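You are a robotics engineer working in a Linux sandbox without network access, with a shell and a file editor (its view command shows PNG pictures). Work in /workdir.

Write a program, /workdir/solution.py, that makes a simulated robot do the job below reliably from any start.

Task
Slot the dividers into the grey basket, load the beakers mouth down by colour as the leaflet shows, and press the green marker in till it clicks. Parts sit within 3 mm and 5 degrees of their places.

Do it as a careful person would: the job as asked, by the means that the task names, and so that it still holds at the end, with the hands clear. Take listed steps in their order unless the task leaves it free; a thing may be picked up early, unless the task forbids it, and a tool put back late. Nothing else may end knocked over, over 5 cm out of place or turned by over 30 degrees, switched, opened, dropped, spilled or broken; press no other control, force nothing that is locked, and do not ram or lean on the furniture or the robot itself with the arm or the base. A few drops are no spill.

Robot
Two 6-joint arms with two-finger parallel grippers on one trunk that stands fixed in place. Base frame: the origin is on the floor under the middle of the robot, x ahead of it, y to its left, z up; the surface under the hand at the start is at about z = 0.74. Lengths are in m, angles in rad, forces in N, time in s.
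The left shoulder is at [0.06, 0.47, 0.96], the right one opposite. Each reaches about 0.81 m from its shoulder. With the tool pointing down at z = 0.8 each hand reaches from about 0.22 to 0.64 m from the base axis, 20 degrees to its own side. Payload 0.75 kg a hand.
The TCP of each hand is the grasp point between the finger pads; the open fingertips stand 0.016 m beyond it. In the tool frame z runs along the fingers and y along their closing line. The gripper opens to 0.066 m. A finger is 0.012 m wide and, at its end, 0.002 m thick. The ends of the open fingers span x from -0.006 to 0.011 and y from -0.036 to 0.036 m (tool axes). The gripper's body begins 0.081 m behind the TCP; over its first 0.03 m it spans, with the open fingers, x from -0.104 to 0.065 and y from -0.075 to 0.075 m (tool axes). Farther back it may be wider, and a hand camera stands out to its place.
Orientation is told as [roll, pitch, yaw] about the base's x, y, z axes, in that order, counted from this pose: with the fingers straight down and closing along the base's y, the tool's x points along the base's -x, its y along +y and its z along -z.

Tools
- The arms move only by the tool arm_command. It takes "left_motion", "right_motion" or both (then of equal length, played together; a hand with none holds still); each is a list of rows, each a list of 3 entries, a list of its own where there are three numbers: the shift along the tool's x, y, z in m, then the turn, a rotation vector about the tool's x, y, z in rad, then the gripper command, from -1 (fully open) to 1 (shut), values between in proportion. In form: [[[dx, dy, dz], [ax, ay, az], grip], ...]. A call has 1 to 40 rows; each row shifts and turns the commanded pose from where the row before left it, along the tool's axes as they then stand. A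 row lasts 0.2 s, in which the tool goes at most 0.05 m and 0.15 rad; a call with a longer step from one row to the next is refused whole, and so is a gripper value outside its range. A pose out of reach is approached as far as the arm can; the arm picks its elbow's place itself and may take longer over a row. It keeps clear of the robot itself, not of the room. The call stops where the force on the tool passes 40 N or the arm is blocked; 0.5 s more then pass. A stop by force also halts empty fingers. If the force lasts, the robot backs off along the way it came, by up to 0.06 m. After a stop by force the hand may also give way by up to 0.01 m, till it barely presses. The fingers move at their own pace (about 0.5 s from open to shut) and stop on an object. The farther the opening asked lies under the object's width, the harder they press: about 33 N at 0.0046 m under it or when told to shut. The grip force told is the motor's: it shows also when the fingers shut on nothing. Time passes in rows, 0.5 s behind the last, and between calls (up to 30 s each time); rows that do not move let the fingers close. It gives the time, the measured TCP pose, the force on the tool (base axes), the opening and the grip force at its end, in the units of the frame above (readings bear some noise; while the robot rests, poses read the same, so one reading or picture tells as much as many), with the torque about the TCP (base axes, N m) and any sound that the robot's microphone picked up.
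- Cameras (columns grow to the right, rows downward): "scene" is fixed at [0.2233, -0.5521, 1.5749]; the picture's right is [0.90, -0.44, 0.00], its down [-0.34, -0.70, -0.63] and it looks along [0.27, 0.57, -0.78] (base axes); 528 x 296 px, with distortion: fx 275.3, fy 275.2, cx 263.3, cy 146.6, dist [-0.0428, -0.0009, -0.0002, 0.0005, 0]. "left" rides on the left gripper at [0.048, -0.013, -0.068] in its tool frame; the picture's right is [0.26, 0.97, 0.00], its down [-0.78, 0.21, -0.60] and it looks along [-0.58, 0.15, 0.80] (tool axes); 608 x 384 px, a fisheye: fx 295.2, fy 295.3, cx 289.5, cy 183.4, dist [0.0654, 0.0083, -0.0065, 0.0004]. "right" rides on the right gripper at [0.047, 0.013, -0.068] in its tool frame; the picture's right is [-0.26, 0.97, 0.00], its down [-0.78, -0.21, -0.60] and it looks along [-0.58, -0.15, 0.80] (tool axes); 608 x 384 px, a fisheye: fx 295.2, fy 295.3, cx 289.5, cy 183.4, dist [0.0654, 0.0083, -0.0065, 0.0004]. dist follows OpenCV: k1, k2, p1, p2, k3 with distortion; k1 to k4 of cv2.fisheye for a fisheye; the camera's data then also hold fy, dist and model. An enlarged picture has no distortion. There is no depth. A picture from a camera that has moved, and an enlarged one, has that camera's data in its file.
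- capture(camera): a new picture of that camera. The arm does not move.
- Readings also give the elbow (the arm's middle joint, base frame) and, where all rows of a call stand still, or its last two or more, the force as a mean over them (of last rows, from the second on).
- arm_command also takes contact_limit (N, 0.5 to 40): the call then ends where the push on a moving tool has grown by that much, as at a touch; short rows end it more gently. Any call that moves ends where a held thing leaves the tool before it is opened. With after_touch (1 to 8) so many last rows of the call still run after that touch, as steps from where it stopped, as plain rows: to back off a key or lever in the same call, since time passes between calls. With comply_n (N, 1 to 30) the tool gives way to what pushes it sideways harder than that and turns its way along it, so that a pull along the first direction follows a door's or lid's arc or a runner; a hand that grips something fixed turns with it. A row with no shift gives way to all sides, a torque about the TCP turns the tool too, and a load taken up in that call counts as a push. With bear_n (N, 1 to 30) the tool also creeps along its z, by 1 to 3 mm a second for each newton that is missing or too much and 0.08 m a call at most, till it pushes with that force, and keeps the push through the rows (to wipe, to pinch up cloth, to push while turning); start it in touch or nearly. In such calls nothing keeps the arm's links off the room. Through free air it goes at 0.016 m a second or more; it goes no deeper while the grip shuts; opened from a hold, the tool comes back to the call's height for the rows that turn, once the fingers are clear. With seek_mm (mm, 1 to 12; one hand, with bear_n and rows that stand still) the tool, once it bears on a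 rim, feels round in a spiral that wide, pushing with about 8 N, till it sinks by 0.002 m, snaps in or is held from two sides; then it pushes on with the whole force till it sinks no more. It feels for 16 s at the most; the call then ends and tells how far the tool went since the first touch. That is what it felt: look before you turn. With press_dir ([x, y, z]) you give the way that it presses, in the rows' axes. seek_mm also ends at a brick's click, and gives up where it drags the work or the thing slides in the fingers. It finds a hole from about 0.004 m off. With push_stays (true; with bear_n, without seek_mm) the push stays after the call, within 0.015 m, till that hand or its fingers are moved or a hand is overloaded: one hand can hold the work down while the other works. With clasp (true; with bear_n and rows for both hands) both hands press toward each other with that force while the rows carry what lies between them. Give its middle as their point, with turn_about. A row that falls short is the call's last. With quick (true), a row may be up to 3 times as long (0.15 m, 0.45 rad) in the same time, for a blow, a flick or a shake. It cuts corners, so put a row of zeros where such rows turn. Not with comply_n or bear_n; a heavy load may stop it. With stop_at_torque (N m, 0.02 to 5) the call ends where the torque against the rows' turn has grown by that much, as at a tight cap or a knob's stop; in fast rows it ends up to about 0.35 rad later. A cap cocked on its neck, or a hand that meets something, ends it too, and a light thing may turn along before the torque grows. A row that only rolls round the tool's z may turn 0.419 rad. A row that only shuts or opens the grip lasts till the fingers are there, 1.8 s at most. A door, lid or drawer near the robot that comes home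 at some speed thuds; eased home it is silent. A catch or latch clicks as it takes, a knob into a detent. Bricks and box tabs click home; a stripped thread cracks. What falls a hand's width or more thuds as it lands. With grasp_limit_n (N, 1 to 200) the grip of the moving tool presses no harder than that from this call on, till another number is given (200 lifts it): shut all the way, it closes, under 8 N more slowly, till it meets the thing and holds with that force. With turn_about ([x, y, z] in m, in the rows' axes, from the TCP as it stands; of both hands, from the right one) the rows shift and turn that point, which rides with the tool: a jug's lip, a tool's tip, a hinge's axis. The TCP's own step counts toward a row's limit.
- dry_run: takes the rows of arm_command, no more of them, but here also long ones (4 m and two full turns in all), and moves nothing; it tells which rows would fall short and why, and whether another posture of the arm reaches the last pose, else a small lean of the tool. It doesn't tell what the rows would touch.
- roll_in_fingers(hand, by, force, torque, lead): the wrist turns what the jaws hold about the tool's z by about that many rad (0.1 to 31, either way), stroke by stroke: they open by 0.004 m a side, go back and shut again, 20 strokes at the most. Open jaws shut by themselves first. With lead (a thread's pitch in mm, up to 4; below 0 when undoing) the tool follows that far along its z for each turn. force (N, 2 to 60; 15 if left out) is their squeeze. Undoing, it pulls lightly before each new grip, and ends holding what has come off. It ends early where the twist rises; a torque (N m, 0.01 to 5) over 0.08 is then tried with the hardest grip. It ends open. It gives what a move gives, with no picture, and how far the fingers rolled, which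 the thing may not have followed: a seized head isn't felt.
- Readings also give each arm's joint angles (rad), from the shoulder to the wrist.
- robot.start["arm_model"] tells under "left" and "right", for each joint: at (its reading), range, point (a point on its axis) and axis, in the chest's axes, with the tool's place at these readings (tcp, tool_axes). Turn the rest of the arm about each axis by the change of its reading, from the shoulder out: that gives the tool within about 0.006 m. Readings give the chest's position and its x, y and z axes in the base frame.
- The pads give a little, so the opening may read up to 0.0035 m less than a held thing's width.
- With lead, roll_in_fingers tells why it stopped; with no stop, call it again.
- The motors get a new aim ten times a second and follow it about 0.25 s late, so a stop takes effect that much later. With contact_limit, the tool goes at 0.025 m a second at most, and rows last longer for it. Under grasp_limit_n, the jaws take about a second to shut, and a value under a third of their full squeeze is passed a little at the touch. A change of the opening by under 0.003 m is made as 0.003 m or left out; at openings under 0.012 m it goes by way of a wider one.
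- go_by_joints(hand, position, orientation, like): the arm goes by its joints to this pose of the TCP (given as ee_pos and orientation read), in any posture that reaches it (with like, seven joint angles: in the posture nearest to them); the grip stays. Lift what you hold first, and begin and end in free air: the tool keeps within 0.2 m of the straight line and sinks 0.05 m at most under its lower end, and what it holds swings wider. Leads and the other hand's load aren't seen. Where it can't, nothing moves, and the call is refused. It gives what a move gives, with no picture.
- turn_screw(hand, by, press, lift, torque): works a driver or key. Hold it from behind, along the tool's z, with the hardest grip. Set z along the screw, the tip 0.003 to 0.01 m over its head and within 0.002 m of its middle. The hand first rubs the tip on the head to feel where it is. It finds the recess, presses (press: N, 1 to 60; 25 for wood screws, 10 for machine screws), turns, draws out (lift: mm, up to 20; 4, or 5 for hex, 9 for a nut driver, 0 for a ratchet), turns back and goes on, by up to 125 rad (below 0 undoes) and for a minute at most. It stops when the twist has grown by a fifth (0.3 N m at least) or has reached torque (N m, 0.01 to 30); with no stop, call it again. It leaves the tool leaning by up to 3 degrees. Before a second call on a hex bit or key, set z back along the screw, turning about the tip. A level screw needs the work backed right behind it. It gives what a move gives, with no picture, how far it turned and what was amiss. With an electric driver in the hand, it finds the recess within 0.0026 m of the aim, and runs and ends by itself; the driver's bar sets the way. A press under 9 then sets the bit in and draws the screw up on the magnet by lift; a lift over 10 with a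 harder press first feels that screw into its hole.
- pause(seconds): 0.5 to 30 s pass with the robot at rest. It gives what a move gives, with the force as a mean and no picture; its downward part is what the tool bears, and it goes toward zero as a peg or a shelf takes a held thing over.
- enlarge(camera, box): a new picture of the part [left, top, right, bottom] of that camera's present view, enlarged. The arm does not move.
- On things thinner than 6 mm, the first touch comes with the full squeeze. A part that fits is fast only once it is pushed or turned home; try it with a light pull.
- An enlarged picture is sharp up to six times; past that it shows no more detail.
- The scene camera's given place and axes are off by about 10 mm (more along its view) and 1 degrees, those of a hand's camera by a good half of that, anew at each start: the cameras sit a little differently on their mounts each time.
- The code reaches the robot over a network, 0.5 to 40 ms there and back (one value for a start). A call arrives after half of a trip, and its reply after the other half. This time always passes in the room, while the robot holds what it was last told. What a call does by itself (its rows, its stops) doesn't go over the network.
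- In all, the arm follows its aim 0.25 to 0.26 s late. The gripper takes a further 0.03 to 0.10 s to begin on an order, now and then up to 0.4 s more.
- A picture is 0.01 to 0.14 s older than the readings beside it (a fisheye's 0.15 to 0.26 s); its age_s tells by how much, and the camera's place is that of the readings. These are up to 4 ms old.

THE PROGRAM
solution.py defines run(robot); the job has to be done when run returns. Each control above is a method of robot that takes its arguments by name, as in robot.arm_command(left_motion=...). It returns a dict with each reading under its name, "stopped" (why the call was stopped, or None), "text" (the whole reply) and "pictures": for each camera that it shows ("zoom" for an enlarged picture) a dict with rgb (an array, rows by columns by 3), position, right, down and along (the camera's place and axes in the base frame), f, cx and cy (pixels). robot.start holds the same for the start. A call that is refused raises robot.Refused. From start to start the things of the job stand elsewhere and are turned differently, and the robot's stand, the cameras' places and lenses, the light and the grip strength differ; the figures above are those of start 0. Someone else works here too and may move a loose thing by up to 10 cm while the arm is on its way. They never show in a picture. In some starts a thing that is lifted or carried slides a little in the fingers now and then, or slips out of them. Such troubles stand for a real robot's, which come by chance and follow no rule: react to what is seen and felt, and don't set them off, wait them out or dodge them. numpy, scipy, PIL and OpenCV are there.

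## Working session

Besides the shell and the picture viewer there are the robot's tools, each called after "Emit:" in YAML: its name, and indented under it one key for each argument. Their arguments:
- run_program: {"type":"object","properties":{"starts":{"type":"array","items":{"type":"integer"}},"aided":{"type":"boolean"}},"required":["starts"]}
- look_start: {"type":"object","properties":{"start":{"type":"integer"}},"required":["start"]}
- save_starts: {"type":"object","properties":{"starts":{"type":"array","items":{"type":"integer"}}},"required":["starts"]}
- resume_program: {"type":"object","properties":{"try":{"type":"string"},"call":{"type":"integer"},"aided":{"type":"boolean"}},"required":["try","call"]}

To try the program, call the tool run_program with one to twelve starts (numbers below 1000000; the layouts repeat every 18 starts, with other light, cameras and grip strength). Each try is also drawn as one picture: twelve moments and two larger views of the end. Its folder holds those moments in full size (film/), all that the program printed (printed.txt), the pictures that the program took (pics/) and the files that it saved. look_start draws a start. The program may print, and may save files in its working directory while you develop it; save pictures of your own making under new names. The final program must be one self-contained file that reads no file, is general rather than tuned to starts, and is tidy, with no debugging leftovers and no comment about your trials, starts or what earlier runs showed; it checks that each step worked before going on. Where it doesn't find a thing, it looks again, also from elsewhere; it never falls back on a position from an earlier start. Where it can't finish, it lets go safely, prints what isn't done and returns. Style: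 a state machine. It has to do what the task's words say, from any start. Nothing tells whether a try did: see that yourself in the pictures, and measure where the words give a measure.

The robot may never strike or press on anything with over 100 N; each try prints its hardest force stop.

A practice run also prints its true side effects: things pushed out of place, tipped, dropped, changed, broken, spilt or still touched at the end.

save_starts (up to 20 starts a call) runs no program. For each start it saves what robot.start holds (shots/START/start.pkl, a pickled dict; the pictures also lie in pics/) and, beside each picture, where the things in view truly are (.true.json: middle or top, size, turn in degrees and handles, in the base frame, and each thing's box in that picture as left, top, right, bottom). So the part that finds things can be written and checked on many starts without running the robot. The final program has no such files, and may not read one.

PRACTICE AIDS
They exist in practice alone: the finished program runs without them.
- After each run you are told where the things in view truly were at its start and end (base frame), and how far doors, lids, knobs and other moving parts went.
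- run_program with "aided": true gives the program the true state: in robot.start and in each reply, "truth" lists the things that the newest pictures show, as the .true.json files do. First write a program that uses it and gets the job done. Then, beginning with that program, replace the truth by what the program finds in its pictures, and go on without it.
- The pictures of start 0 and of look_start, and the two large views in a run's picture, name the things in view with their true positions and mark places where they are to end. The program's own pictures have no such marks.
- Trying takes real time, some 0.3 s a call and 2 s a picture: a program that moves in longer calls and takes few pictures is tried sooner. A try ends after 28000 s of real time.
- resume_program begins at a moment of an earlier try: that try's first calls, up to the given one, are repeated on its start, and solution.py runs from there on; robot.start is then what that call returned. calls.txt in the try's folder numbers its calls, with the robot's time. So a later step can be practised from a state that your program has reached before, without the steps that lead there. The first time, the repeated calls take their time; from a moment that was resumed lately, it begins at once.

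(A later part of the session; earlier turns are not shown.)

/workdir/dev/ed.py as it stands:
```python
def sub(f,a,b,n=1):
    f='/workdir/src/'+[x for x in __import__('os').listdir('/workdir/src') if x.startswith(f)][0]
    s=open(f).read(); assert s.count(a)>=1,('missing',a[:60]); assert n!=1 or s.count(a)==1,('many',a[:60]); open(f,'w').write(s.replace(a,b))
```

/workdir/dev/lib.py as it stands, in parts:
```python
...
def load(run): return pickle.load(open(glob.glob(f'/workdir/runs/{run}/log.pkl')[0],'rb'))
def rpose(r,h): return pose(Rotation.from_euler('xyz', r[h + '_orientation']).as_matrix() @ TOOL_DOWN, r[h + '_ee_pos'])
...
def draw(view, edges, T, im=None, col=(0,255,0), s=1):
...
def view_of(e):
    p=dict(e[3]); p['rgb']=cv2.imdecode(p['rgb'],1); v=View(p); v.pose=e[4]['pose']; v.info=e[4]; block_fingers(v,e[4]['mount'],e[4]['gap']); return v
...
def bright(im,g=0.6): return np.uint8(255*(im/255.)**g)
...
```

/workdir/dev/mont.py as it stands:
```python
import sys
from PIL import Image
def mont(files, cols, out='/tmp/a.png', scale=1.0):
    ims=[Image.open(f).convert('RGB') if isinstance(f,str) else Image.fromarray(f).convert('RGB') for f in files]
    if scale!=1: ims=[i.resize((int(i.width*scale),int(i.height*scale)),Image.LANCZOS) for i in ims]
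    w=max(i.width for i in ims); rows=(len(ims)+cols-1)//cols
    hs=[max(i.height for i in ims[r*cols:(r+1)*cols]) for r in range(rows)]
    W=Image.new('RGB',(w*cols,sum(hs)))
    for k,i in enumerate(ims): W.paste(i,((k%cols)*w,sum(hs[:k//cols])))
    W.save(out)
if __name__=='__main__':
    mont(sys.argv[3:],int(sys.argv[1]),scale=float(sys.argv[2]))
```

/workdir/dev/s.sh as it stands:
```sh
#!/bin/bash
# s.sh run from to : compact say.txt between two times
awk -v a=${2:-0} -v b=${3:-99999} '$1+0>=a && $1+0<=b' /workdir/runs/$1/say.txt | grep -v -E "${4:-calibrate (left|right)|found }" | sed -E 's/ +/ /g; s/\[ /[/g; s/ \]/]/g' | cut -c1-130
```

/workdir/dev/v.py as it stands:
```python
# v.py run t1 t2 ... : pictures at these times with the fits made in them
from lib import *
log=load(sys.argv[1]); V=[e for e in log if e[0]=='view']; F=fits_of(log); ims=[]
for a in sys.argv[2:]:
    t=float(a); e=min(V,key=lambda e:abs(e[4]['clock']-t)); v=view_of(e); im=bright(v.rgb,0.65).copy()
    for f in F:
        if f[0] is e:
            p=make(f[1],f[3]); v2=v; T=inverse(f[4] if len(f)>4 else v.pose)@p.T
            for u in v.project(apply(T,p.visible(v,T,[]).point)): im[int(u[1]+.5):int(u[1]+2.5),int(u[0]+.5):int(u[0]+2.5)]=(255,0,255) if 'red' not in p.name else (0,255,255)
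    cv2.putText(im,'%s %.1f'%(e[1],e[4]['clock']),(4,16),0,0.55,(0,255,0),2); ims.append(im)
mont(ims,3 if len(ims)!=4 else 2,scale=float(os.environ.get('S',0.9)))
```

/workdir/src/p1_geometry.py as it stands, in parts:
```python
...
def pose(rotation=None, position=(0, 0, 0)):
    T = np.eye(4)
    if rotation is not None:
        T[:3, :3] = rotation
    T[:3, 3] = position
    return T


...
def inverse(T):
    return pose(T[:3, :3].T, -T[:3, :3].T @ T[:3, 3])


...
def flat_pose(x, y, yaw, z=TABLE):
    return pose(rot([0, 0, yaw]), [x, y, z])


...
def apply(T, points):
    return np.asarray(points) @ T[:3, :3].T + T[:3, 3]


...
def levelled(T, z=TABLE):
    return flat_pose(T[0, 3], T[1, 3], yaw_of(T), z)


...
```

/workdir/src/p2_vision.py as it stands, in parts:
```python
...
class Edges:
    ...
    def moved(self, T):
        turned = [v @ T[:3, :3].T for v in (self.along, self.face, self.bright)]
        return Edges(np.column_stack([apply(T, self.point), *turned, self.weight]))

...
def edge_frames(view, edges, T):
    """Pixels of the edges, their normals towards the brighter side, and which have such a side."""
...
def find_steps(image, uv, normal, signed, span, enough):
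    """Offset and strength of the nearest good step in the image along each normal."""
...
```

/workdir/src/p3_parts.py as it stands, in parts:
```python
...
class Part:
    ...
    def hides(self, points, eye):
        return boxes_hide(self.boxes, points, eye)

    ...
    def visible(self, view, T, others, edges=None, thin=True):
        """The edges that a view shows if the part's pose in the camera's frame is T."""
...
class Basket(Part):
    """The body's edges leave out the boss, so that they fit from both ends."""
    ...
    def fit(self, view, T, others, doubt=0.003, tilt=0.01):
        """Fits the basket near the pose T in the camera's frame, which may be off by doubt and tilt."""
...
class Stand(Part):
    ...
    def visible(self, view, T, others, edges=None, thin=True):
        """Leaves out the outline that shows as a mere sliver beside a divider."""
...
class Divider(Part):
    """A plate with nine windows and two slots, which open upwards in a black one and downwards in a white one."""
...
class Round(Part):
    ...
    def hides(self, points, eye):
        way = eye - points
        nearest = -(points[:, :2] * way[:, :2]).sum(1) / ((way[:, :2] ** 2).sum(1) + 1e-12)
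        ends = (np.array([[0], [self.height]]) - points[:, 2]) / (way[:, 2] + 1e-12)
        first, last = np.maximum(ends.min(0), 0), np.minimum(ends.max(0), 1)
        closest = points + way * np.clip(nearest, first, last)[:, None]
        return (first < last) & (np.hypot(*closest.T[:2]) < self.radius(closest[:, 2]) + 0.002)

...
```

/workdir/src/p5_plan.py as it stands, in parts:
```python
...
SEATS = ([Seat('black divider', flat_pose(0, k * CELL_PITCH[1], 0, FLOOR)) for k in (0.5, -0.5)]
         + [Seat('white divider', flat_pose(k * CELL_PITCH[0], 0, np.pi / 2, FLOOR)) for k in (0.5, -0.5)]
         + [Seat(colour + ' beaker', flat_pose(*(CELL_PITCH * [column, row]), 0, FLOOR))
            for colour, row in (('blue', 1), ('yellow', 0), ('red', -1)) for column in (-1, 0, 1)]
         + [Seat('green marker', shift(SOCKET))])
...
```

Emit:
run_program:
  starts: [0]
  aided: true

```text
start 0: the program ran to its end; ended at 1520 s after 905 calls; force stops 0; side effects: none; picture: runs/016_start0/film.png
truly, at the start (base frame, m): grey beaker basket middle [0.461, 0.056, 0.766], turned -72.0 degrees; long black divider middle [0.462, 0.365, 0.768], turned -78.0 degrees; short white divider middle [0.512, 0.376, 0.768], turned 102.0 degrees; long black divider middle [0.563, 0.387, 0.768], turned -78.0 degrees; short white divider middle [0.614, 0.398, 0.768], turned 102.0 degrees; blue beaker middle [0.329, -0.161, 0.784], turned 108.0 degrees; blue beaker middle [0.449, -0.258, 0.784], turned 92.0 degrees; blue beaker middle [0.608, -0.335, 0.784], turned 83.0 degrees; yellow beaker middle [0.31, -0.247, 0.784], turned 84.0 degrees; yellow beaker middle [0.465, -0.341, 0.784], turned 103.0 degrees; yellow beaker middle [0.584, -0.146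, 0.784], turned 106.0 degrees; red beaker middle [0.322, -0.337, 0.784], turned 83.0 degrees; red beaker middle [0.418, -0.144, 0.784], turned 76.0 degrees; red beaker middle [0.576, -0.234, 0.784], turned 90.0 degrees; green marker middle [0.349, 0.337, 0.756], turned -118.0 degrees; marker block middle [0.349, 0.337, 0.747], turned -118.0 degrees
truly, at the end (base frame, m): grey beaker basket middle [0.444, 0.064, 0.766], turned -72.0 degrees; long black divider middle [0.423, 0.057, 0.768], turned -72.0 degrees; short white divider middle [0.444, 0.103, 0.768], turned -162.0 degrees; long black divider middle [0.489, 0.079, 0.768], turned -72.0 degrees; short white divider middle [0.467, 0.032, 0.768], turned -162.0 degrees; blue beaker middle [0.329, -0.161, 0.784], turned 108.0 degrees; blue beaker middle [0.449, -0.258, 0.784], turned 92.0 degrees; blue beaker middle [0.536, -0.263, 0.784], turned 135.0 degrees; yellow beaker middle [0.31, -0.247, 0.784], turned 84.0 degrees; yellow beaker middle [0.465, -0.342, 0.784], turned 103.0 degrees; yellow beaker middle [0.584, -0.146, 0.784], turned 106.0 degrees; red beaker middle [0.322, -0.337, 0.784], turned 83.0 degrees; red beaker middle [0.418, -0.144, 0.784], turned 76.0 degrees; red beaker middle [0.585, -0.229, 0.784], turned 90.0 degrees; green marker middle [0.349, 0.337, 0.756], turned -118.0 degrees; marker block middle [0.349, 0.337, 0.747], turned -118.0 degrees
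slot: the divider is not to be made out in the hand
set: the basket is not where it was
set: the basket is not where it was
set: the basket is not where it was
set: the basket is not where it was
set: the basket is not where it was
set: the basket is not where it was
set: the basket is not where it was
set: the basket is not where it was
set: the basket is not where it was
set: the basket is not where it was
set: the blue beaker has left the right hand
set: the basket is not where it was
set: the basket is not where it was
set: the basket is not where it was
set: the basket is not where it was
set: the basket is not where it was
set: the basket is not where it was
set: the basket is not where it was
set: the basket is not where it was
set: the basket is not where it was
set: the basket is not where it was
set: the basket is not where it was
set: the basket is not where it was
set: the basket is not where it was
set: the basket is not where it was
set: the basket is not where it was
set: the basket is not where it was
set: the basket is not where it was
set: the basket is not where it was
set: the basket is not where it was
set: the basket is not where it was
set: the basket is not where it was
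set: the basket is not where it was
set: the basket is not where it was
set: the basket is not where it was
set: the basket is not where it was
set: the basket is not where it was
set: the basket is not where it was
set: the basket is not where it was
not done: a blue beaker is not in its place
not done: a blue beaker is not in its place
not done: a blue beaker is not in its place
not done: a yellow beaker is not in its place
not done: a yellow beaker is not in its place
not done: a yellow beaker is not in its place
not done: a red beaker is not in its place
not done: a red beaker is not in its place
not done: a red beaker is not in its place
not done: a green marker is not in its place
```

```bash
cd /workdir && dev/s.sh 016_start0 175 640 'sight |found |settle' | head -130
```

```text
 178.2 basket left 0.86 909 [-1.11 0.42 0.26 -1.1 -1.24 -1.99]
 178.2 CHOOSE
 178.2 move left black divider from [562.33 389.77 746.] to [487.58 82.11 746.] seat tilt 0.05
 178.2 PICK
 184.8 stand 0.81 17 [0.8 -0. -0.03 0.01 -0.08 0.48]
 184.8 coloured [0.71 1.]
 191.5 gap 2.7 [0.24 0.17 0.46 1.06 1.22 -5.18]
 193.0 SLOT
 201.4 basket left 0.90 564 [0.11 -0.22 -0.08 0.86 -1.23 1.3]
 207.3 basket right 0.95 1227 [-0.81 0.43 0.78 3.34 4.92 4.26]
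 207.3 held right 0.57 256 [1.35 -0.36 0.07 6.83 1.1 -0.56]
 207.3 feet [-110.08 -0.85 106.71 108.9 -0.65 103.87]
 213.6 basket left 0.93 494 [0.03 -0.55 -0.06 0.5 -2.2 -1.52]
 214.7 basket right 0.94 1013 [-0.34 0.73 0.64 2.84 4.11 5.53]
 214.7 held right 0.73 326 [-0.56 0.4 -3.11 6.55 3.61 0.41]
 214.7 feet [-111.46 -0.06 50.33 107.53 -0.41 48.28]
 214.7 held left 0.60 100 [-0.78 -0.32 1.3 10.04 11.44 0.06]
 214.7 own True
 221.9 in [-0.84 0.84 -32.73 3.67 4.15 0.71]
 222.9 basket right 0.96 1023 [0.29 0.53 0.58 1.35 3.76 3.57]
 222.9 held right 0.79 330 [-0.21 0.61 0.37 20.82 -1.29 0.08]
 222.9 feet [-108.61 0.62 32.44 110.38 0.46 33.77]
 230.5 down [0.58 -0.13 1.37 5.33 1.73 -2.16]
 231.5 basket right 0.95 930 [-0.61 0.74 0.64 3.05 4.92 6.47]
 231.5 held right 0.69 284 [0.12 0.25 1.31 0.61 8.3 0.08]
 231.5 feet [-110.16 -0.75 0.46 108.84 -0.28 0.15]
 234.0 CHECK
 237.5 basket right 0.94 982 [-0.86 1. 0.72 2.83 5.22 6.36]
 237.5 seated 0.74 340
 237.5 placed black divider [0.76 2.64] True
 237.5 CHOOSE
 237.5 move left black divider from [460.62 368.05 746.] to [420.34 60.01 746.] seat tilt 0.00
 237.5 PICK
 250.9 stand 0.96 52 [-0.95 0.42 -0.88 0.96 -1.56 -0.35]
 250.9 coloured [0.73 1.]
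 255.6 gap 2.7 [1.2 -0.04 0.22 2.3 -2.19 -1.82]
 257.1 SLOT
 265.3 basket left 0.89 549 [-0.2 0.38 0.1 -1.26 -1.33 1.74]
 270.8 basket right 0.94 804 [-0.06 0.41 0.87 3.12 4.22 4.5]
 270.8 held right 0.80 438 [1.62 0.05 -3.82 11.03 4.39 5.14]
 270.8 feet [-106.89 0.27 104.45 112.11 1.37 103.25]
 275.1 basket left 0.90 439 [0.36 -0.32 0.24 -1.29 -2.66 -1.23]
 276.2 basket right 0.94 716 [-0.13 0.72 0.81 2.41 4.22 4.69]
 276.2 held right 0.52 316 [-0.03 0.2 -0.87 -10.54 0.57 -0.15]
 276.2 feet [-110.46 0.12 53.03 108.54 0.29 52.48]
 276.2 held left 0.67 106 [-0.45 -0.2 2.97 7.81 13.82 0.08]
 276.2 own True
 284.4 in [-0.76 0.83 -30.96 2.28 4.83 -1.32]
 285.4 basket right 0.95 667 [1.34 0.95 0.66 2.05 4.81 7.34]
 285.4 held right 0.56 318 [-2.7 -1.76 1.75 -10.69 -87.8 -1.12]
 285.4 feet [-107.66 0.35 22.85 110.43 0.57 42.85]
 288.7 basket right 0.94 677 [1.41 0.76 0.76 2.29 3.54 6.14]
 288.7 held right 0.62 349 [1.66 0.04 1.4 15.06 -0.5 0.27]
 288.7 feet [-106.68 0.96 56.07 111.44 0.57 75.65]
 292.6 basket left 0.89 416 [1.95 0.06 0.16 -1.92 -2.66 1.6]
 293.7 basket right 0.95 721 [-0.45 0.7 0.78 1.98 4.6 4.8]
 293.7 held right 0.57 305 [-6.74 -0.21 -2.76 -0.54 1.37 1.9]
 293.7 feet [-116.22 0.69 49. 102.78 -0.2 48.85]
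 293.7 held left 0.76 100 [7.55 0.01 0.98 -16.42 27.76 3.79]
 293.7 own True
 306.6 in [-0.84 0.55 -30.93 4.45 4.47 1.63]
 307.6 basket right 0.94 657 [-0.69 0.56 0.61 1.47 4.52 5.52]
 307.6 held right 0.51 284 [7.38 -1.19 2.72 -1.69 -130.3 -0.]
 307.6 feet [-95.8 0.81 19.17 121.18 0.38 48.85]
 310.9 basket right 0.93 686 [-0.69 0.46 0.74 2.02 3.93 4.73]
 310.9 held right 0.57 317 [0.86 -0.2 -0. -0.36 1.81 -0.32]
 310.9 feet [-94.86 0.31 52.07 122.28 1.04 80.49]
 316.8 basket left 0.87 421 [-0.07 0.41 0.52 -0.94 -3.33 -0.22]
 318.0 basket right 0.95 728 [-0.71 0.1 0.72 1.88 4.98 5.43]
 318.0 held right 0.47 270 [0.15 0.46 -0.97 -0.05 1.24 0.1]
 318.0 feet [-109.4 -0.45 53.65 109.6 0.64 52.78]
 318.0 held left 0.76 87 [-0.25 0.12 -0.79 -12.58 33. -0.38]
 318.0 own True
 328.1 in [-0.12 0.88 -33.18 4.47 1.71 3.4]
 329.1 basket right 0.96 674 [-0.61 0.35 0.85 2.46 4.35 6.41]
 329.1 held right 0.41 232 [-0.58 -0.1 -0.31 0.55 -2.28 1.43]
 329.1 TROUBLE the divider is not to be made out in the hand
 329.1 RECOVER
 341.7 basket right 0.84 856 [-0.47 0.3 0.17 -1.34 -0.1 0.49]
 341.7 CHOOSE
 341.7 SLOT
 353.4 basket left 0.88 538 [-0.14 -0.38 0.4 -1.8 -3.02 -3.39]
 359.3 basket right 0.93 791 [-0.83 0.71 0.97 3.83 4.31 7.59]
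 359.3 held right 0.84 448 [-0.78 0.88 -3.59 30.34 29.05 -1.44]
 359.3 feet [-111.14 -0.35 105.77 107.85 -1.06 103.19]
 364.4 basket left 0.88 432 [0.36 -0.02 0.6 -0.54 -3.71 1.55]
 365.5 basket right 0.92 697 [-0.85 0.84 1.26 3.85 3.54 6.16]
 365.5 held right 0.55 325 [1.15 0.46 2.42 -7.57 -5.96 0.01]
 365.5 feet [-108.84 -0.49 55.73 110.16 -0.53 55.64]
 365.5 held left 0.76 87 [-0.66 0.16 0.27 -15.23 10.51 0.37]
 365.5 own True
 374.6 in [-0.1 0.8 -33.48 1.74 0.68 -1.93]
 375.7 basket right 0.97 684 [-0.77 0.66 0.8 2.91 4.38 5.93]
 375.7 held right 0.51 278 [-2.38 -0.22 -0.11 11.99 1.28 -0.61]
 375.7 feet [-111.13 -0.36 33.3 107.87 0.06 33.43]
 382.4 down [0.66 0.44 1.66 2.46 -2.89 -4.51]
 383.4 basket right 0.94 474 [-0.46 0.77 0.76 2.78 4.69 5.69]
 383.4 held right 0.56 337 [1.28 -0.68 0.27 -12.99 -5.01 -0.73]
 383.4 feet [-110.26 -1.26 -2.07 108.74 -0.27 -0.94]
 386.0 CHECK
 389.5 basket right 0.93 625 [0.08 0.77 0.87 2.8 4.14 4.24]
 389.5 seated 0.77 463
 389.5 placed black divider [0.63 19.08] True
 389.5 CHOOSE
 389.5 move left white divider from [613.18 400.63 746.] to [466.24 33.67 746.] seat tilt 0.15
 389.5 PICK
 403.7 stand 0.64 56 [1.42 1.99 -0.02 0.9 -0.23 1.72]
 403.7 coloured [0.67 1.]
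 410.2 gap 2.7 [-0.42 -0.41 -1.4 2.81 0.28 -2.93]
 411.7 SLOT
 422.0 basket left 0.87 548 [-0.04 0.22 -0.07 -4.5 0.94 0.42]
 428.7 basket right 0.90 1065 [0.09 -0.8 0.68 -6.23 1.29 3.94]
 428.7 held right 0.94 580 [0.15 0.05 -2.76 -3.68 -2.54 1.29]
 428.7 feet [-100.42 1.84 110.83 103.58 2.1 112.5]
 436.1 basket left 0.85 398 [0.05 -0.15 0.25 -4.29 0.65 0.59]
 437.3 basket right 0.92 706 [0.22 -0.2 0.57 -5.51 0.52 2.74]
 437.3 held right 0.93 563 [-0.28 -0.15 1.11 5.69 -1.93 -0.41]
 437.3 feet [-102.14 1.04 51.84 101.86 0.68 52.41]
 437.3 held left 0.83 114 [-0.27 -0.22 0.41 -0.57 13.96 -0.04]
 437.3 own True
 442.8 in [0.53 0.29 -33.98 1.69 -0.72 -3.51]
 443.8 basket right 0.95 706 [0.21 -0.05 0.41 -5.61 1.46 2.28]
 443.8 held right 0.93 566 [-0.03 -0.05 -0.27 0.79 0.81 0.77]
 443.8 feet [-102.65 -0.46 33.91 101.34 0.25 33.5]
 450.6 down [-0.06 0.25 -0.27 1.27 0.58 0.32]
 451.6 basket right 0.95 645 [-0.31 0.36 0.34 -4.93 0.92 1.75]
 451.6 held right 0.92 509 [0.04 -0.62 0.89 -3.33 2.03 -0.35]
 451.6 feet [-102.11 -0.22 1.17 101.89 -0.29 0.62]
 454.2 CHECK
 457.8 basket right 0.96 921 [-0.26 -0.08 0.22 -5.37 0.78 1.93]
```

```bash
cd /workdir && dev/s.sh 016_start0 457 680 'sight |found |settle' | head -70; cd dev; S=0.9 python3 v.py 016_start0 276.2 285.4 293.7 307.6 318 329.1
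```

```text
 457.8 basket right 0.96 921 [-0.26 -0.08 0.22 -5.37 0.78 1.93]
 457.8 seated 0.96 562
 457.8 placed white divider [1.16 7.69] True
 457.8 CHOOSE
 457.8 move left white divider from [511.47 378.91 746.] to [442.96 104.96 746.] seat tilt 0.00
 457.8 PICK
 474.1 stand 0.92 83 [-0.9 -0.26 -1.54 1.85 0.69 0.6]
 474.1 coloured [0.74 1.]
 478.7 gap 2.7 [0.69 0.08 0.64 0.61 0.99 5.06]
 480.3 SLOT
 489.9 basket left 0.86 454 [-0.71 -0.14 -0.41 -4.18 1.98 -1.29]
 496.4 basket right 0.93 989 [0.46 -0.11 0.21 -4.03 0.82 2.9]
 496.4 held right 0.92 474 [0.48 -0.4 -3.1 0.91 -1.23 0.37]
 496.4 feet [-102.38 0.37 106.61 101.62 1.04 107.28]
 500.7 basket left 0.84 357 [0.58 -0.05 -0.17 -4.37 1.08 -1.3]
 501.9 basket right 0.92 763 [-0.33 -0.92 0.2 -5.18 1.37 7.01]
 501.9 held right 0.93 440 [0.19 -0.21 1.5 -5.66 -1.9 -0.31]
 501.9 feet [-102.68 1.22 52.62 101.32 0.54 52.44]
 501.9 held left 0.83 101 [9.35 -0.4 1.23 1.11 8.82 -1.89]
 501.9 own True
 511.0 in [0.06 -0.47 -33.72 -0.78 -2.92 -0.15]
 512.0 basket right 0.94 781 [-0.3 -0.13 0.22 -4.36 0.87 4.8]
 512.0 held right 0.96 452 [0.02 -0.39 0.35 -7.19 1.55 -0.3]
 512.0 feet [-101.95 0.45 34.49 102.05 0.48 33.66]
 518.7 down [1.19 -0.11 0.17 0.09 -2.93 -0.53]
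 519.7 basket right 0.95 723 [-0.46 -0.21 0.19 -4.46 1.99 4.71]
 519.7 held right 0.87 380 [-0.1 -0.91 0.94 -9.76 -2.34 -0.68]
 519.7 feet [-103.14 0.42 1.32 100.86 0.53 0.91]
 522.2 CHECK
 525.8 basket right 0.95 812 [-0.39 -0.36 0.51 -5.52 1.88 5.66]
 525.8 seated 0.96 454
 525.8 placed white divider [0.42 15.26] True
 525.8 CHOOSE
 525.8 move right blue beaker from [609.45 -335.16 740.] to [544.19 19.71 746.] seat tilt 0.50
 525.8 PICK
 541.1 gone blue beaker [609.45 -335.16 740.]
 541.1 CHOOSE
 541.1 SCAN
 546.6 CHOOSE
 546.6 move right blue beaker from [538.26 -347.64 740.] to [544.19 19.71 746.] seat tilt 0.50
 546.6 PICK
 562.3 gap 46.199999999999996 [1.23 -0. 1.11 -0.33 -1.98 0.5]
 563.8 SET
 572.0 basket right 0.97 90 [-1.87 0.79 0.35 -0.18 0.95 3.74]
 572.0 basket right 0.97 90 [-1.97 0.7 0.44 -0.14 -0.1 2.47]
 572.0 TROUBLE the basket is not where it was
 572.0 RECOVER
 584.9 basket left 0.70 534 [-0.5 0.74 0.11 -1.8 -0.64 1.46]
 584.9 CHOOSE
 584.9 SET
 596.0 basket right 0.96 85 [-1.58 -0.36 0.59 0.02 -0. 0.61]
 596.0 basket right 0.96 84 [-1.56 -0.35 0.58 0.04 0.12 0.76]
 596.0 TROUBLE the basket is not where it was
 596.0 RECOVER
 609.0 basket left 0.73 542 [-0.05 0.07 -0.08 -1.19 -1.31 -0.38]
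 609.0 CHOOSE
 609.0 SET
 620.1 basket right 0.96 93 [-1.82 -0.54 0.73 -0.09 0.33 1.04]
 620.1 basket right 0.95 92 [-1.82 -0.53 0.72 -0.05 0.38 1.08]
 620.1 TROUBLE the basket is not where it was
 620.1 RECOVER
 633.0 basket left 0.72 531 [0.34 -0.34 0.02 -1.45 -1. 0.28]
 633.0 CHOOSE
 633.0 SET
 644.0 basket right 0.98 81 [-2. 0.09 0.58 0.26 0.18 -0.22]
 644.0 basket right 0.98 81 [-1.99 0.09 0.6 0.23 0.14 -0.23]
 644.0 TROUBLE the basket is not where it was
 644.0 RECOVER
 656.9 basket left 0.74 562 [-0.04 -0.06 0.08 -2.35 -1.45 0.61]
 656.9 CHOOSE
```

View /tmp/a.png

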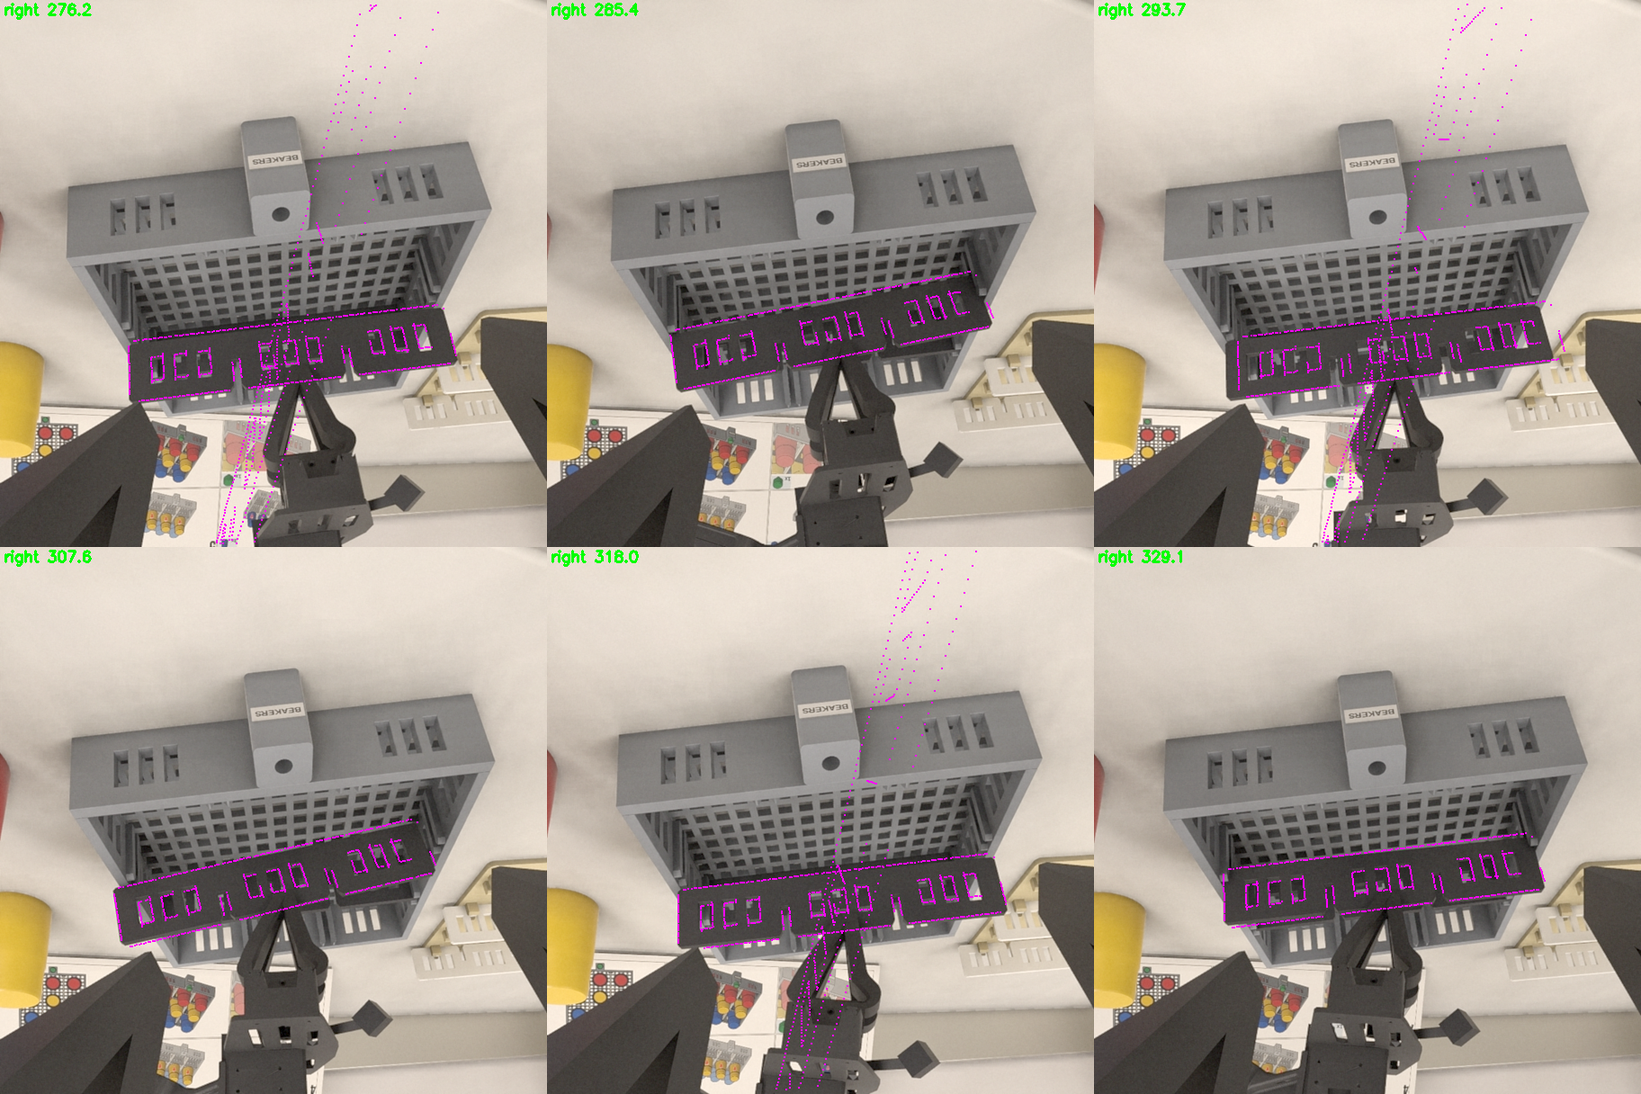

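```bash
cd /workdir/dev && S=0.9 python3 v.py 016_start0 541.1 555 556 572 584.9 620; cat > t_l.py <<'EOF'
from lib import *
log=load(sys.argv[1]); a,b=map(float,sys.argv[2:4]); first=None
for e in log:
    if e[0]=='call' and a<=e[3].get('clock',0)<=b and e[1]=='arm_command':
        side=[k for k in e[2] if 'motion' in k][0].split('_')[0]; T=rpose(e[3],side); p=apply(T,[0,0,0.046])
        if first is None: first=p
        print('%.1f'%e[3]['clock'],side,e[2][side+'_motion'],(p-first)*1e3,np.array(e[3][side+'_ft_force']))
    if e[0]=='note' and e[1]=='say' and a<=float(e[2].split()[0])<=b and ('settle' in e[2] or ' in ' in e[2]): print(e[2])
EOF
python3 t_l.py 016_start0 274 285
```

```text
274.0 left 6 [0. 0. 0.] [0.7 1.3 1.3]
 274.0   settle 0 [ 0.06 -0.75 -1.12 -0.11 -0.8  -0.92]
277.9 left 2 [-0.28 -1.45 -1.5 ] [-2.4  1.9 -0.6]
 277.9   settle 1 [ 0.15  0.28 -0.61 -0.01  0.23 -0.71]
278.9 left 2 [-1.13 -1.57 -5.49] [ 0.5 -2.1  0.6]
279.8 left 2 [ 1.19 -0.97 -9.91] [-3.   3.1 -0.5]
280.7 left 2 [  0.68  -1.48 -12.9 ] [0.6 0.7 3.3]
281.6 left 2 [  0.37  -0.74 -17.5 ] [1.1 0.8 3.5]
282.6 left 2 [  0.9   -1.32 -18.6 ] [-2.7  4.7  2.4]
283.5 left 2 [  1.    -1.53 -18.7 ] [-3.8  5.1  3. ]
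284.4 left 2 [  0.76  -1.94 -22.2 ] [-2.3  3.   2.9]
 284.4   in [ -0.76   0.83 -30.96   2.28   4.83  -1.32]
```

View /tmp/a.png

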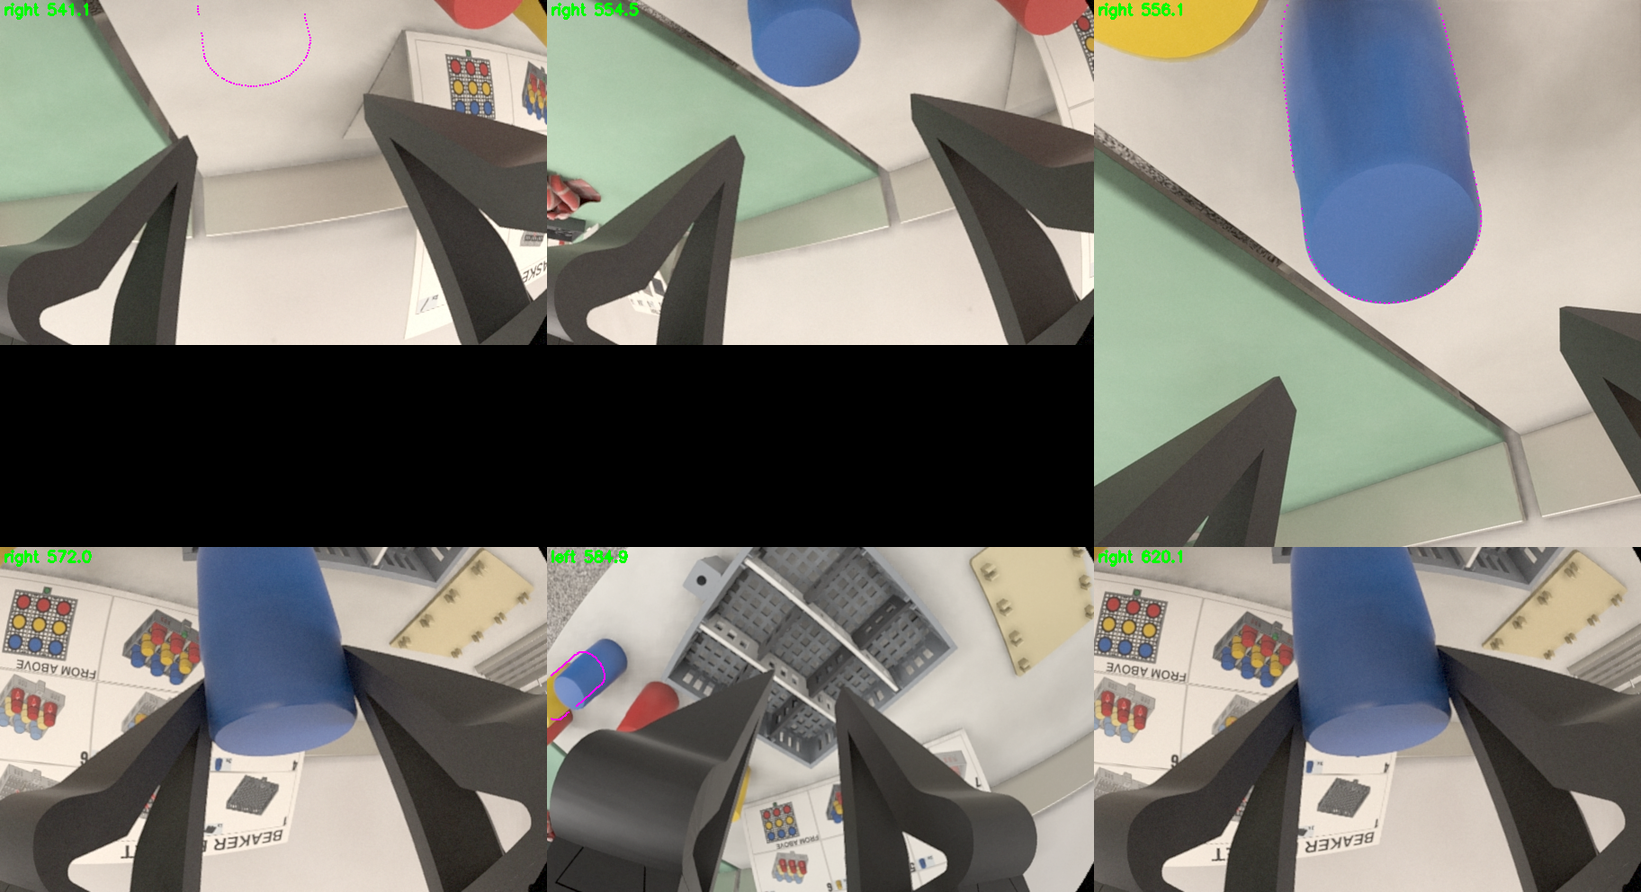

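```bash
cd /workdir && grep -n "has left" runs/016_start0/say.txt; t=$(grep "has left" runs/016_start0/say.txt | awk '{print int($1)}'); dev/s.sh 016_start0 $((t-12)) $((t+60)) 'settle'; cd dev; python3 - <<EOF
from lib import *
log=load('016_start0')
for e in log:
    if e[0]=='call' and $t-8<=e[3].get('clock',0)<=$t+2: print('%.1f'%e[3]['clock'],e[1],e[2],np.array(e[3]['right_ee_pos']),e[3]['right_finger_gap'],e[3].get('stopped'),e[3].get('heard'))
EOF
```

```text
341: 808.9 TROUBLE the blue beaker has left the right hand
 800.7 basket left 0.72 549 [-0.15 -0.21 -0.17 -2.23 -1.04 1.6]
 800.7 sight yellow beaker 0.50 16 [0.17 1.] [-8.12 -7.45 0. 0. 0. 0.] False
 800.7 CHOOSE
 800.7 SET
 808.9 [right heard: thud | stopped in row 11 (right hand): the held thing left the tool; the commanded pose is now the measured o
 808.9 TROUBLE the blue beaker has left the right hand
 808.9 RECOVER
 819.4 basket left 0.73 550 [-0.05 -0.08 0. -2.96 -0.56 -0.43]
 819.4 sight yellow beaker 0.55 17 [0.12 1.] [-6.16 -12.18 0. 0. 0. 0.] False
 819.4 CHOOSE
 819.4 SCAN
 827.2 sight blue beaker 0.80 132 [1. 1.] [-1.76 -0.2 0. 0. 0. -0.01] True
 827.2 found blue beaker [527.16 -262.03 740.]
 827.2 CHOOSE
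 827.2 move right blue beaker from [527.16 -262.03 740.] to [544.65 20.67 746.] seat tilt 0.50
 827.2 PICK
 835.1 sight yellow beaker 0.39 12 [0. 0.] [-0.64 0.62 0. 0. 0. -0.] False
 836.7 sight blue beaker 0.94 120 [1. 1.] [-0.49 0.25 0. 0. 0. 0.] True
 842.2 gap 46.4 [0.52 0.16 -0.78 -2.55 -0.76 10.68]
 843.7 SET
 850.9 basket right 0.98 75 [-0.85 -0.19 1.24 0.34 -0.05 0.22]
 850.9 basket right 0.99 75 [-0.47 -0.42 1.59 0.23 -0.14 0.17]
 850.9 TROUBLE the basket is not where it was
 850.9 RECOVER
 863.8 basket left 0.70 542 [0.07 0.23 -0.19 -0.68 -0.87 0.99]
 863.8 sight yellow beaker 0.61 20 [0.25 1.] [-5.7 -12.27 0. 0. 0. 0.] False
 863.8 CHOOSE
 863.8 SET
800.7 pause {'seconds': 0.5} [ 0.36 -0.47  1.02] 0.0443 None None
805.1 arm_command {'left_motion': 16} [ 0.36 -0.47  1.02] 0.0443 None None
808.9 arm_command {'right_motion': 21} [ 0.53 -0.25  0.97] 0.0 stopped in row 11 (right hand): the held thing left the tool; the commanded pose is now the measured one thud
810.0 pause {'seconds': 0.5} [ 0.53 -0.25  0.97] 0.0 None None
```

```bash
cd /workdir && tail -2 runs/016_start0/say.txt; ls runs/016_start0 runs/016_start0/film | head -30
```

```text
1509.5   settle 7 [-0.61 -0.92  1.03]
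1519.5 wall 743
runs/016_start0:
calls.txt
film
film.png
log.pkl
pics
printed.txt
say.txt
solution.py

runs/016_start0/film:
00_0s.png
01_53s.png
02_91s.png
03_150s.png
04_243s.png
05_338s.png
06_522s.png
07_690s.png
08_852s.png
09_1051s.png
10_1233s.png
11_1520s.png
```

```bash
cd /workdir/dev; python3 - <<EOF
from lib import *
log=load('016_start0'); last=None
for e in log:
    if e[0]=='call' and 556<=e[3].get('clock',0):
        g=e[3]['right_finger_gap']
        if last is None or abs(g-last)>0.00015: print('%.1f'%e[3]['clock'],e[1][:3],list(e[2].items())[0],np.array(e[3]['right_ee_pos']),g,e[3]['right_grip_force']); last=g
EOF
S=0.7 python3 v.py 016_start0 572 644 716 788 851 1450
```

```text
556.1 pau ('seconds', 0.5) [ 0.53 -0.35  0.88] 0.0619 0.1
562.3 arm ('right_motion', 1) [ 0.53 -0.35  0.82] 0.0462 17.8
628.3 arm ('right_motion', 21) [ 0.36 -0.47  1.02] 0.0447 18.0
642.0 arm ('right_motion', 20) [0.54 0.01 0.94] 0.0445 17.4
724.2 arm ('right_motion', 21) [ 0.36 -0.47  1.02] 0.0443 19.5
808.9 arm ('right_motion', 21) [ 0.53 -0.25  0.97] 0.0 13.1
811.9 arm ('right_motion', 1) [ 0.53 -0.25  0.97] 0.016 0.1
829.8 arm ('right_motion', 1) [ 0.49 -0.29  1.04] 0.0622 0.2
842.2 arm ('right_motion', 1) [ 0.52 -0.27  0.82] 0.0464 18.6
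846.0 arm ('right_motion', 9) [ 0.52 -0.27  0.96] 0.0462 19.1
859.1 arm ('right_motion', 21) [ 0.36 -0.47  1.02] 0.046 18.2
873.0 arm ('right_motion', 21) [0.54 0.01 0.94] 0.0456 19.0
968.9 arm ('right_motion', 21) [0.54 0.01 0.94] 0.0451 17.4
998.5 arm ('right_motion', 3) [0.54 0.01 0.95] 0.0454 18.0
1017.9 arm ('right_motion', 2) [0.54 0.01 0.94] 0.0451 18.2
1018.9 pau ('seconds', 0.5) [0.54 0.01 0.94] 0.0454 17.8
1027.0 arm ('right_motion', 21) [ 0.35 -0.47  1.01] 0.0451 17.4
1255.4 arm ('right_motion', 20) [0.54 0.01 0.94] 0.0449 20.2
1303.5 arm ('right_motion', 21) [0.54 0.01 0.94] 0.0447 19.3
1446.5 arm ('right_motion', 20) [0.54 0.01 0.94] 0.0449 19.2
1480.7 arm ('right_motion', 21) [ 0.35 -0.47  1.01] 0.0447 19.0
1500.7 arm ('right_motion', 11) [ 0.52 -0.26  0.97] 0.0445 18.2
1514.5 arm ('right_motion', 1) [ 0.53 -0.27  0.84] 0.0615 0.0
```

View /tmp/a.png

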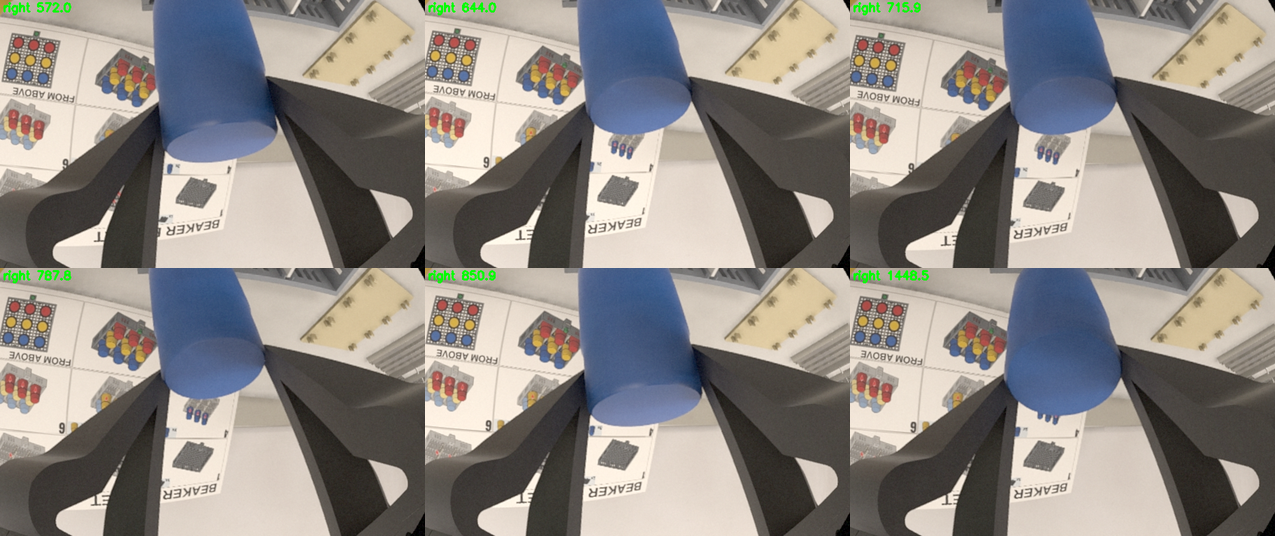

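```bash
cd /workdir && cat > /tmp/e.py <<'EOF'
import sys; sys.path.insert(0,'/workdir/dev')
from ed import sub
sub('p3','''        for other in others:
            if other is not self:
                into = inverse(other.T) @ view.pose
                edges = edges[~other.hides(apply(into @ T, edges.point), into[:3, 3])]
        return edges

    def scale''','''        for other in others:
            if other is not self:
                into = inverse(other.T) @ view.pose
                edges = edges[~self.lost_to(other, edges.moved(into @ T), into[:3, 3])]
        return edges

    def lost_to(self, other, edges, eye):
        """Which edges, given in another part's frame, that part hides, or lies behind in the same colour."""
        lost = other.hides(edges.point, eye)
        if self.colour and other.colour == self.colour:
            lost |= other.hides(edges.point, edges.point + 3 * (edges.point - eye))
        return lost

    def scale''')
sub('p3','''    def visible(self, view, T, others, edges=None, thin=True):
        """Leaves out the outline that shows as a mere sliver beside a divider."""
        edges = super().visible(view, T, others, edges, thin)
        for other in others:
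            if isinstance(other, Divider):
                into = inverse(other.T) @ view.pose
                edges = edges[~other.hides(apply(into @ T, edges.point + 0.006 * edges.bright), into[:3, 3])]
        return edges
''','''    def lost_to(self, other, edges, eye):
        """The outline is also lost where the board shows as a mere sliver."""
        return other.hides(edges.point, eye) | other.hides(edges.point + 0.006 * edges.bright, eye)
''')
sub('p3','''    def visible(self, view, T, others, edges=None, thin=True):
        """Leaves out the outline that has a thing of the same colour behind it."""
        edges = super().visible(view, T, others, edges, thin)
        for other in others:
            if other is not self and other.colour == self.colour:
                into = inverse(other.T) @ view.pose
                points = apply(into @ T, edges.point)
                edges = edges[~other.hides(points, points + 3 * (points - into[:3, 3]))]
        return edges

''','')
EOF
python3 /tmp/e.py; grep -n "visible(" src/*.py; cat > dev/t_v.py <<'EOF'
from lib import *
log=load('016_start0'); V=[e for e in log if e[0]=='view']; ims=[]
B=flat_pose(456.3e-3,71.0e-3,np.radians(-72))
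for t in (584.9,609):
    v=view_of(min(V,key=lambda e:abs(e[4]['clock']-t)))
    b=Basket(B); b.body+=b.boss; f=b.fit(v,inverse(v.pose)@B,[],0.02); b.T=levelled(v.pose@f.T); print(b.place,f.match)
    oth=[Divider(s.name.split()[0],b.T@s.T) for s in SEATS[:4]]; f=b.fit(v,f.T,oth); print(f.match,f.count)
    ed=b.visible(v,f.T,oth); uv,n,sg=edge_frames(v,ed,f.T); off,s=find_steps(v.grey,uv,n,sg,1.2,0.2); good=(abs(off)<0.8)&(s>0.025)
    v.rgb=bright(v.rgb); im=draw(v,ed[good],f.T,s=3); draw(v,ed[~good],f.T,im,(255,0,0),s=3); ims.append(im[:760,350:1400])
mont(ims,2,scale=0.85)
EOF
cd dev; python3 t_v.py
```

```text
src/p3_parts.py:51:    def visible(self, view, T, others, edges=None, thin=True):
src/p3_parts.py:82:        return fit_edges(view, lambda T: self.visible(view, T, others), T, sigma, spans, self.image(view),
src/p3_parts.py:87:        edges = self.visible(view, T, others)
src/p3_parts.py:118:        edges = self.visible(view, T, others, edges)
src/p3_parts.py:170:            edges = self.visible(view, T, others)
src/p3_parts.py:317:        uv = view.project(apply(T, self.visible(view, T, others, band, False).point))
src/p3_parts.py:386:        uv = view.project(apply(T, Part.visible(self, view, T, others, top).point))
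src/p6_scene.py:226:        return fit.match < 0.45 and len(self.stand.visible(view, fit.T, self.parts)) >= 12
[0.45 0.07 0.74] 0.6159837453437174
0.7101271012710119 534
[0.45 0.07 0.74] 0.6355360755225885
0.7356557377049172 545
```

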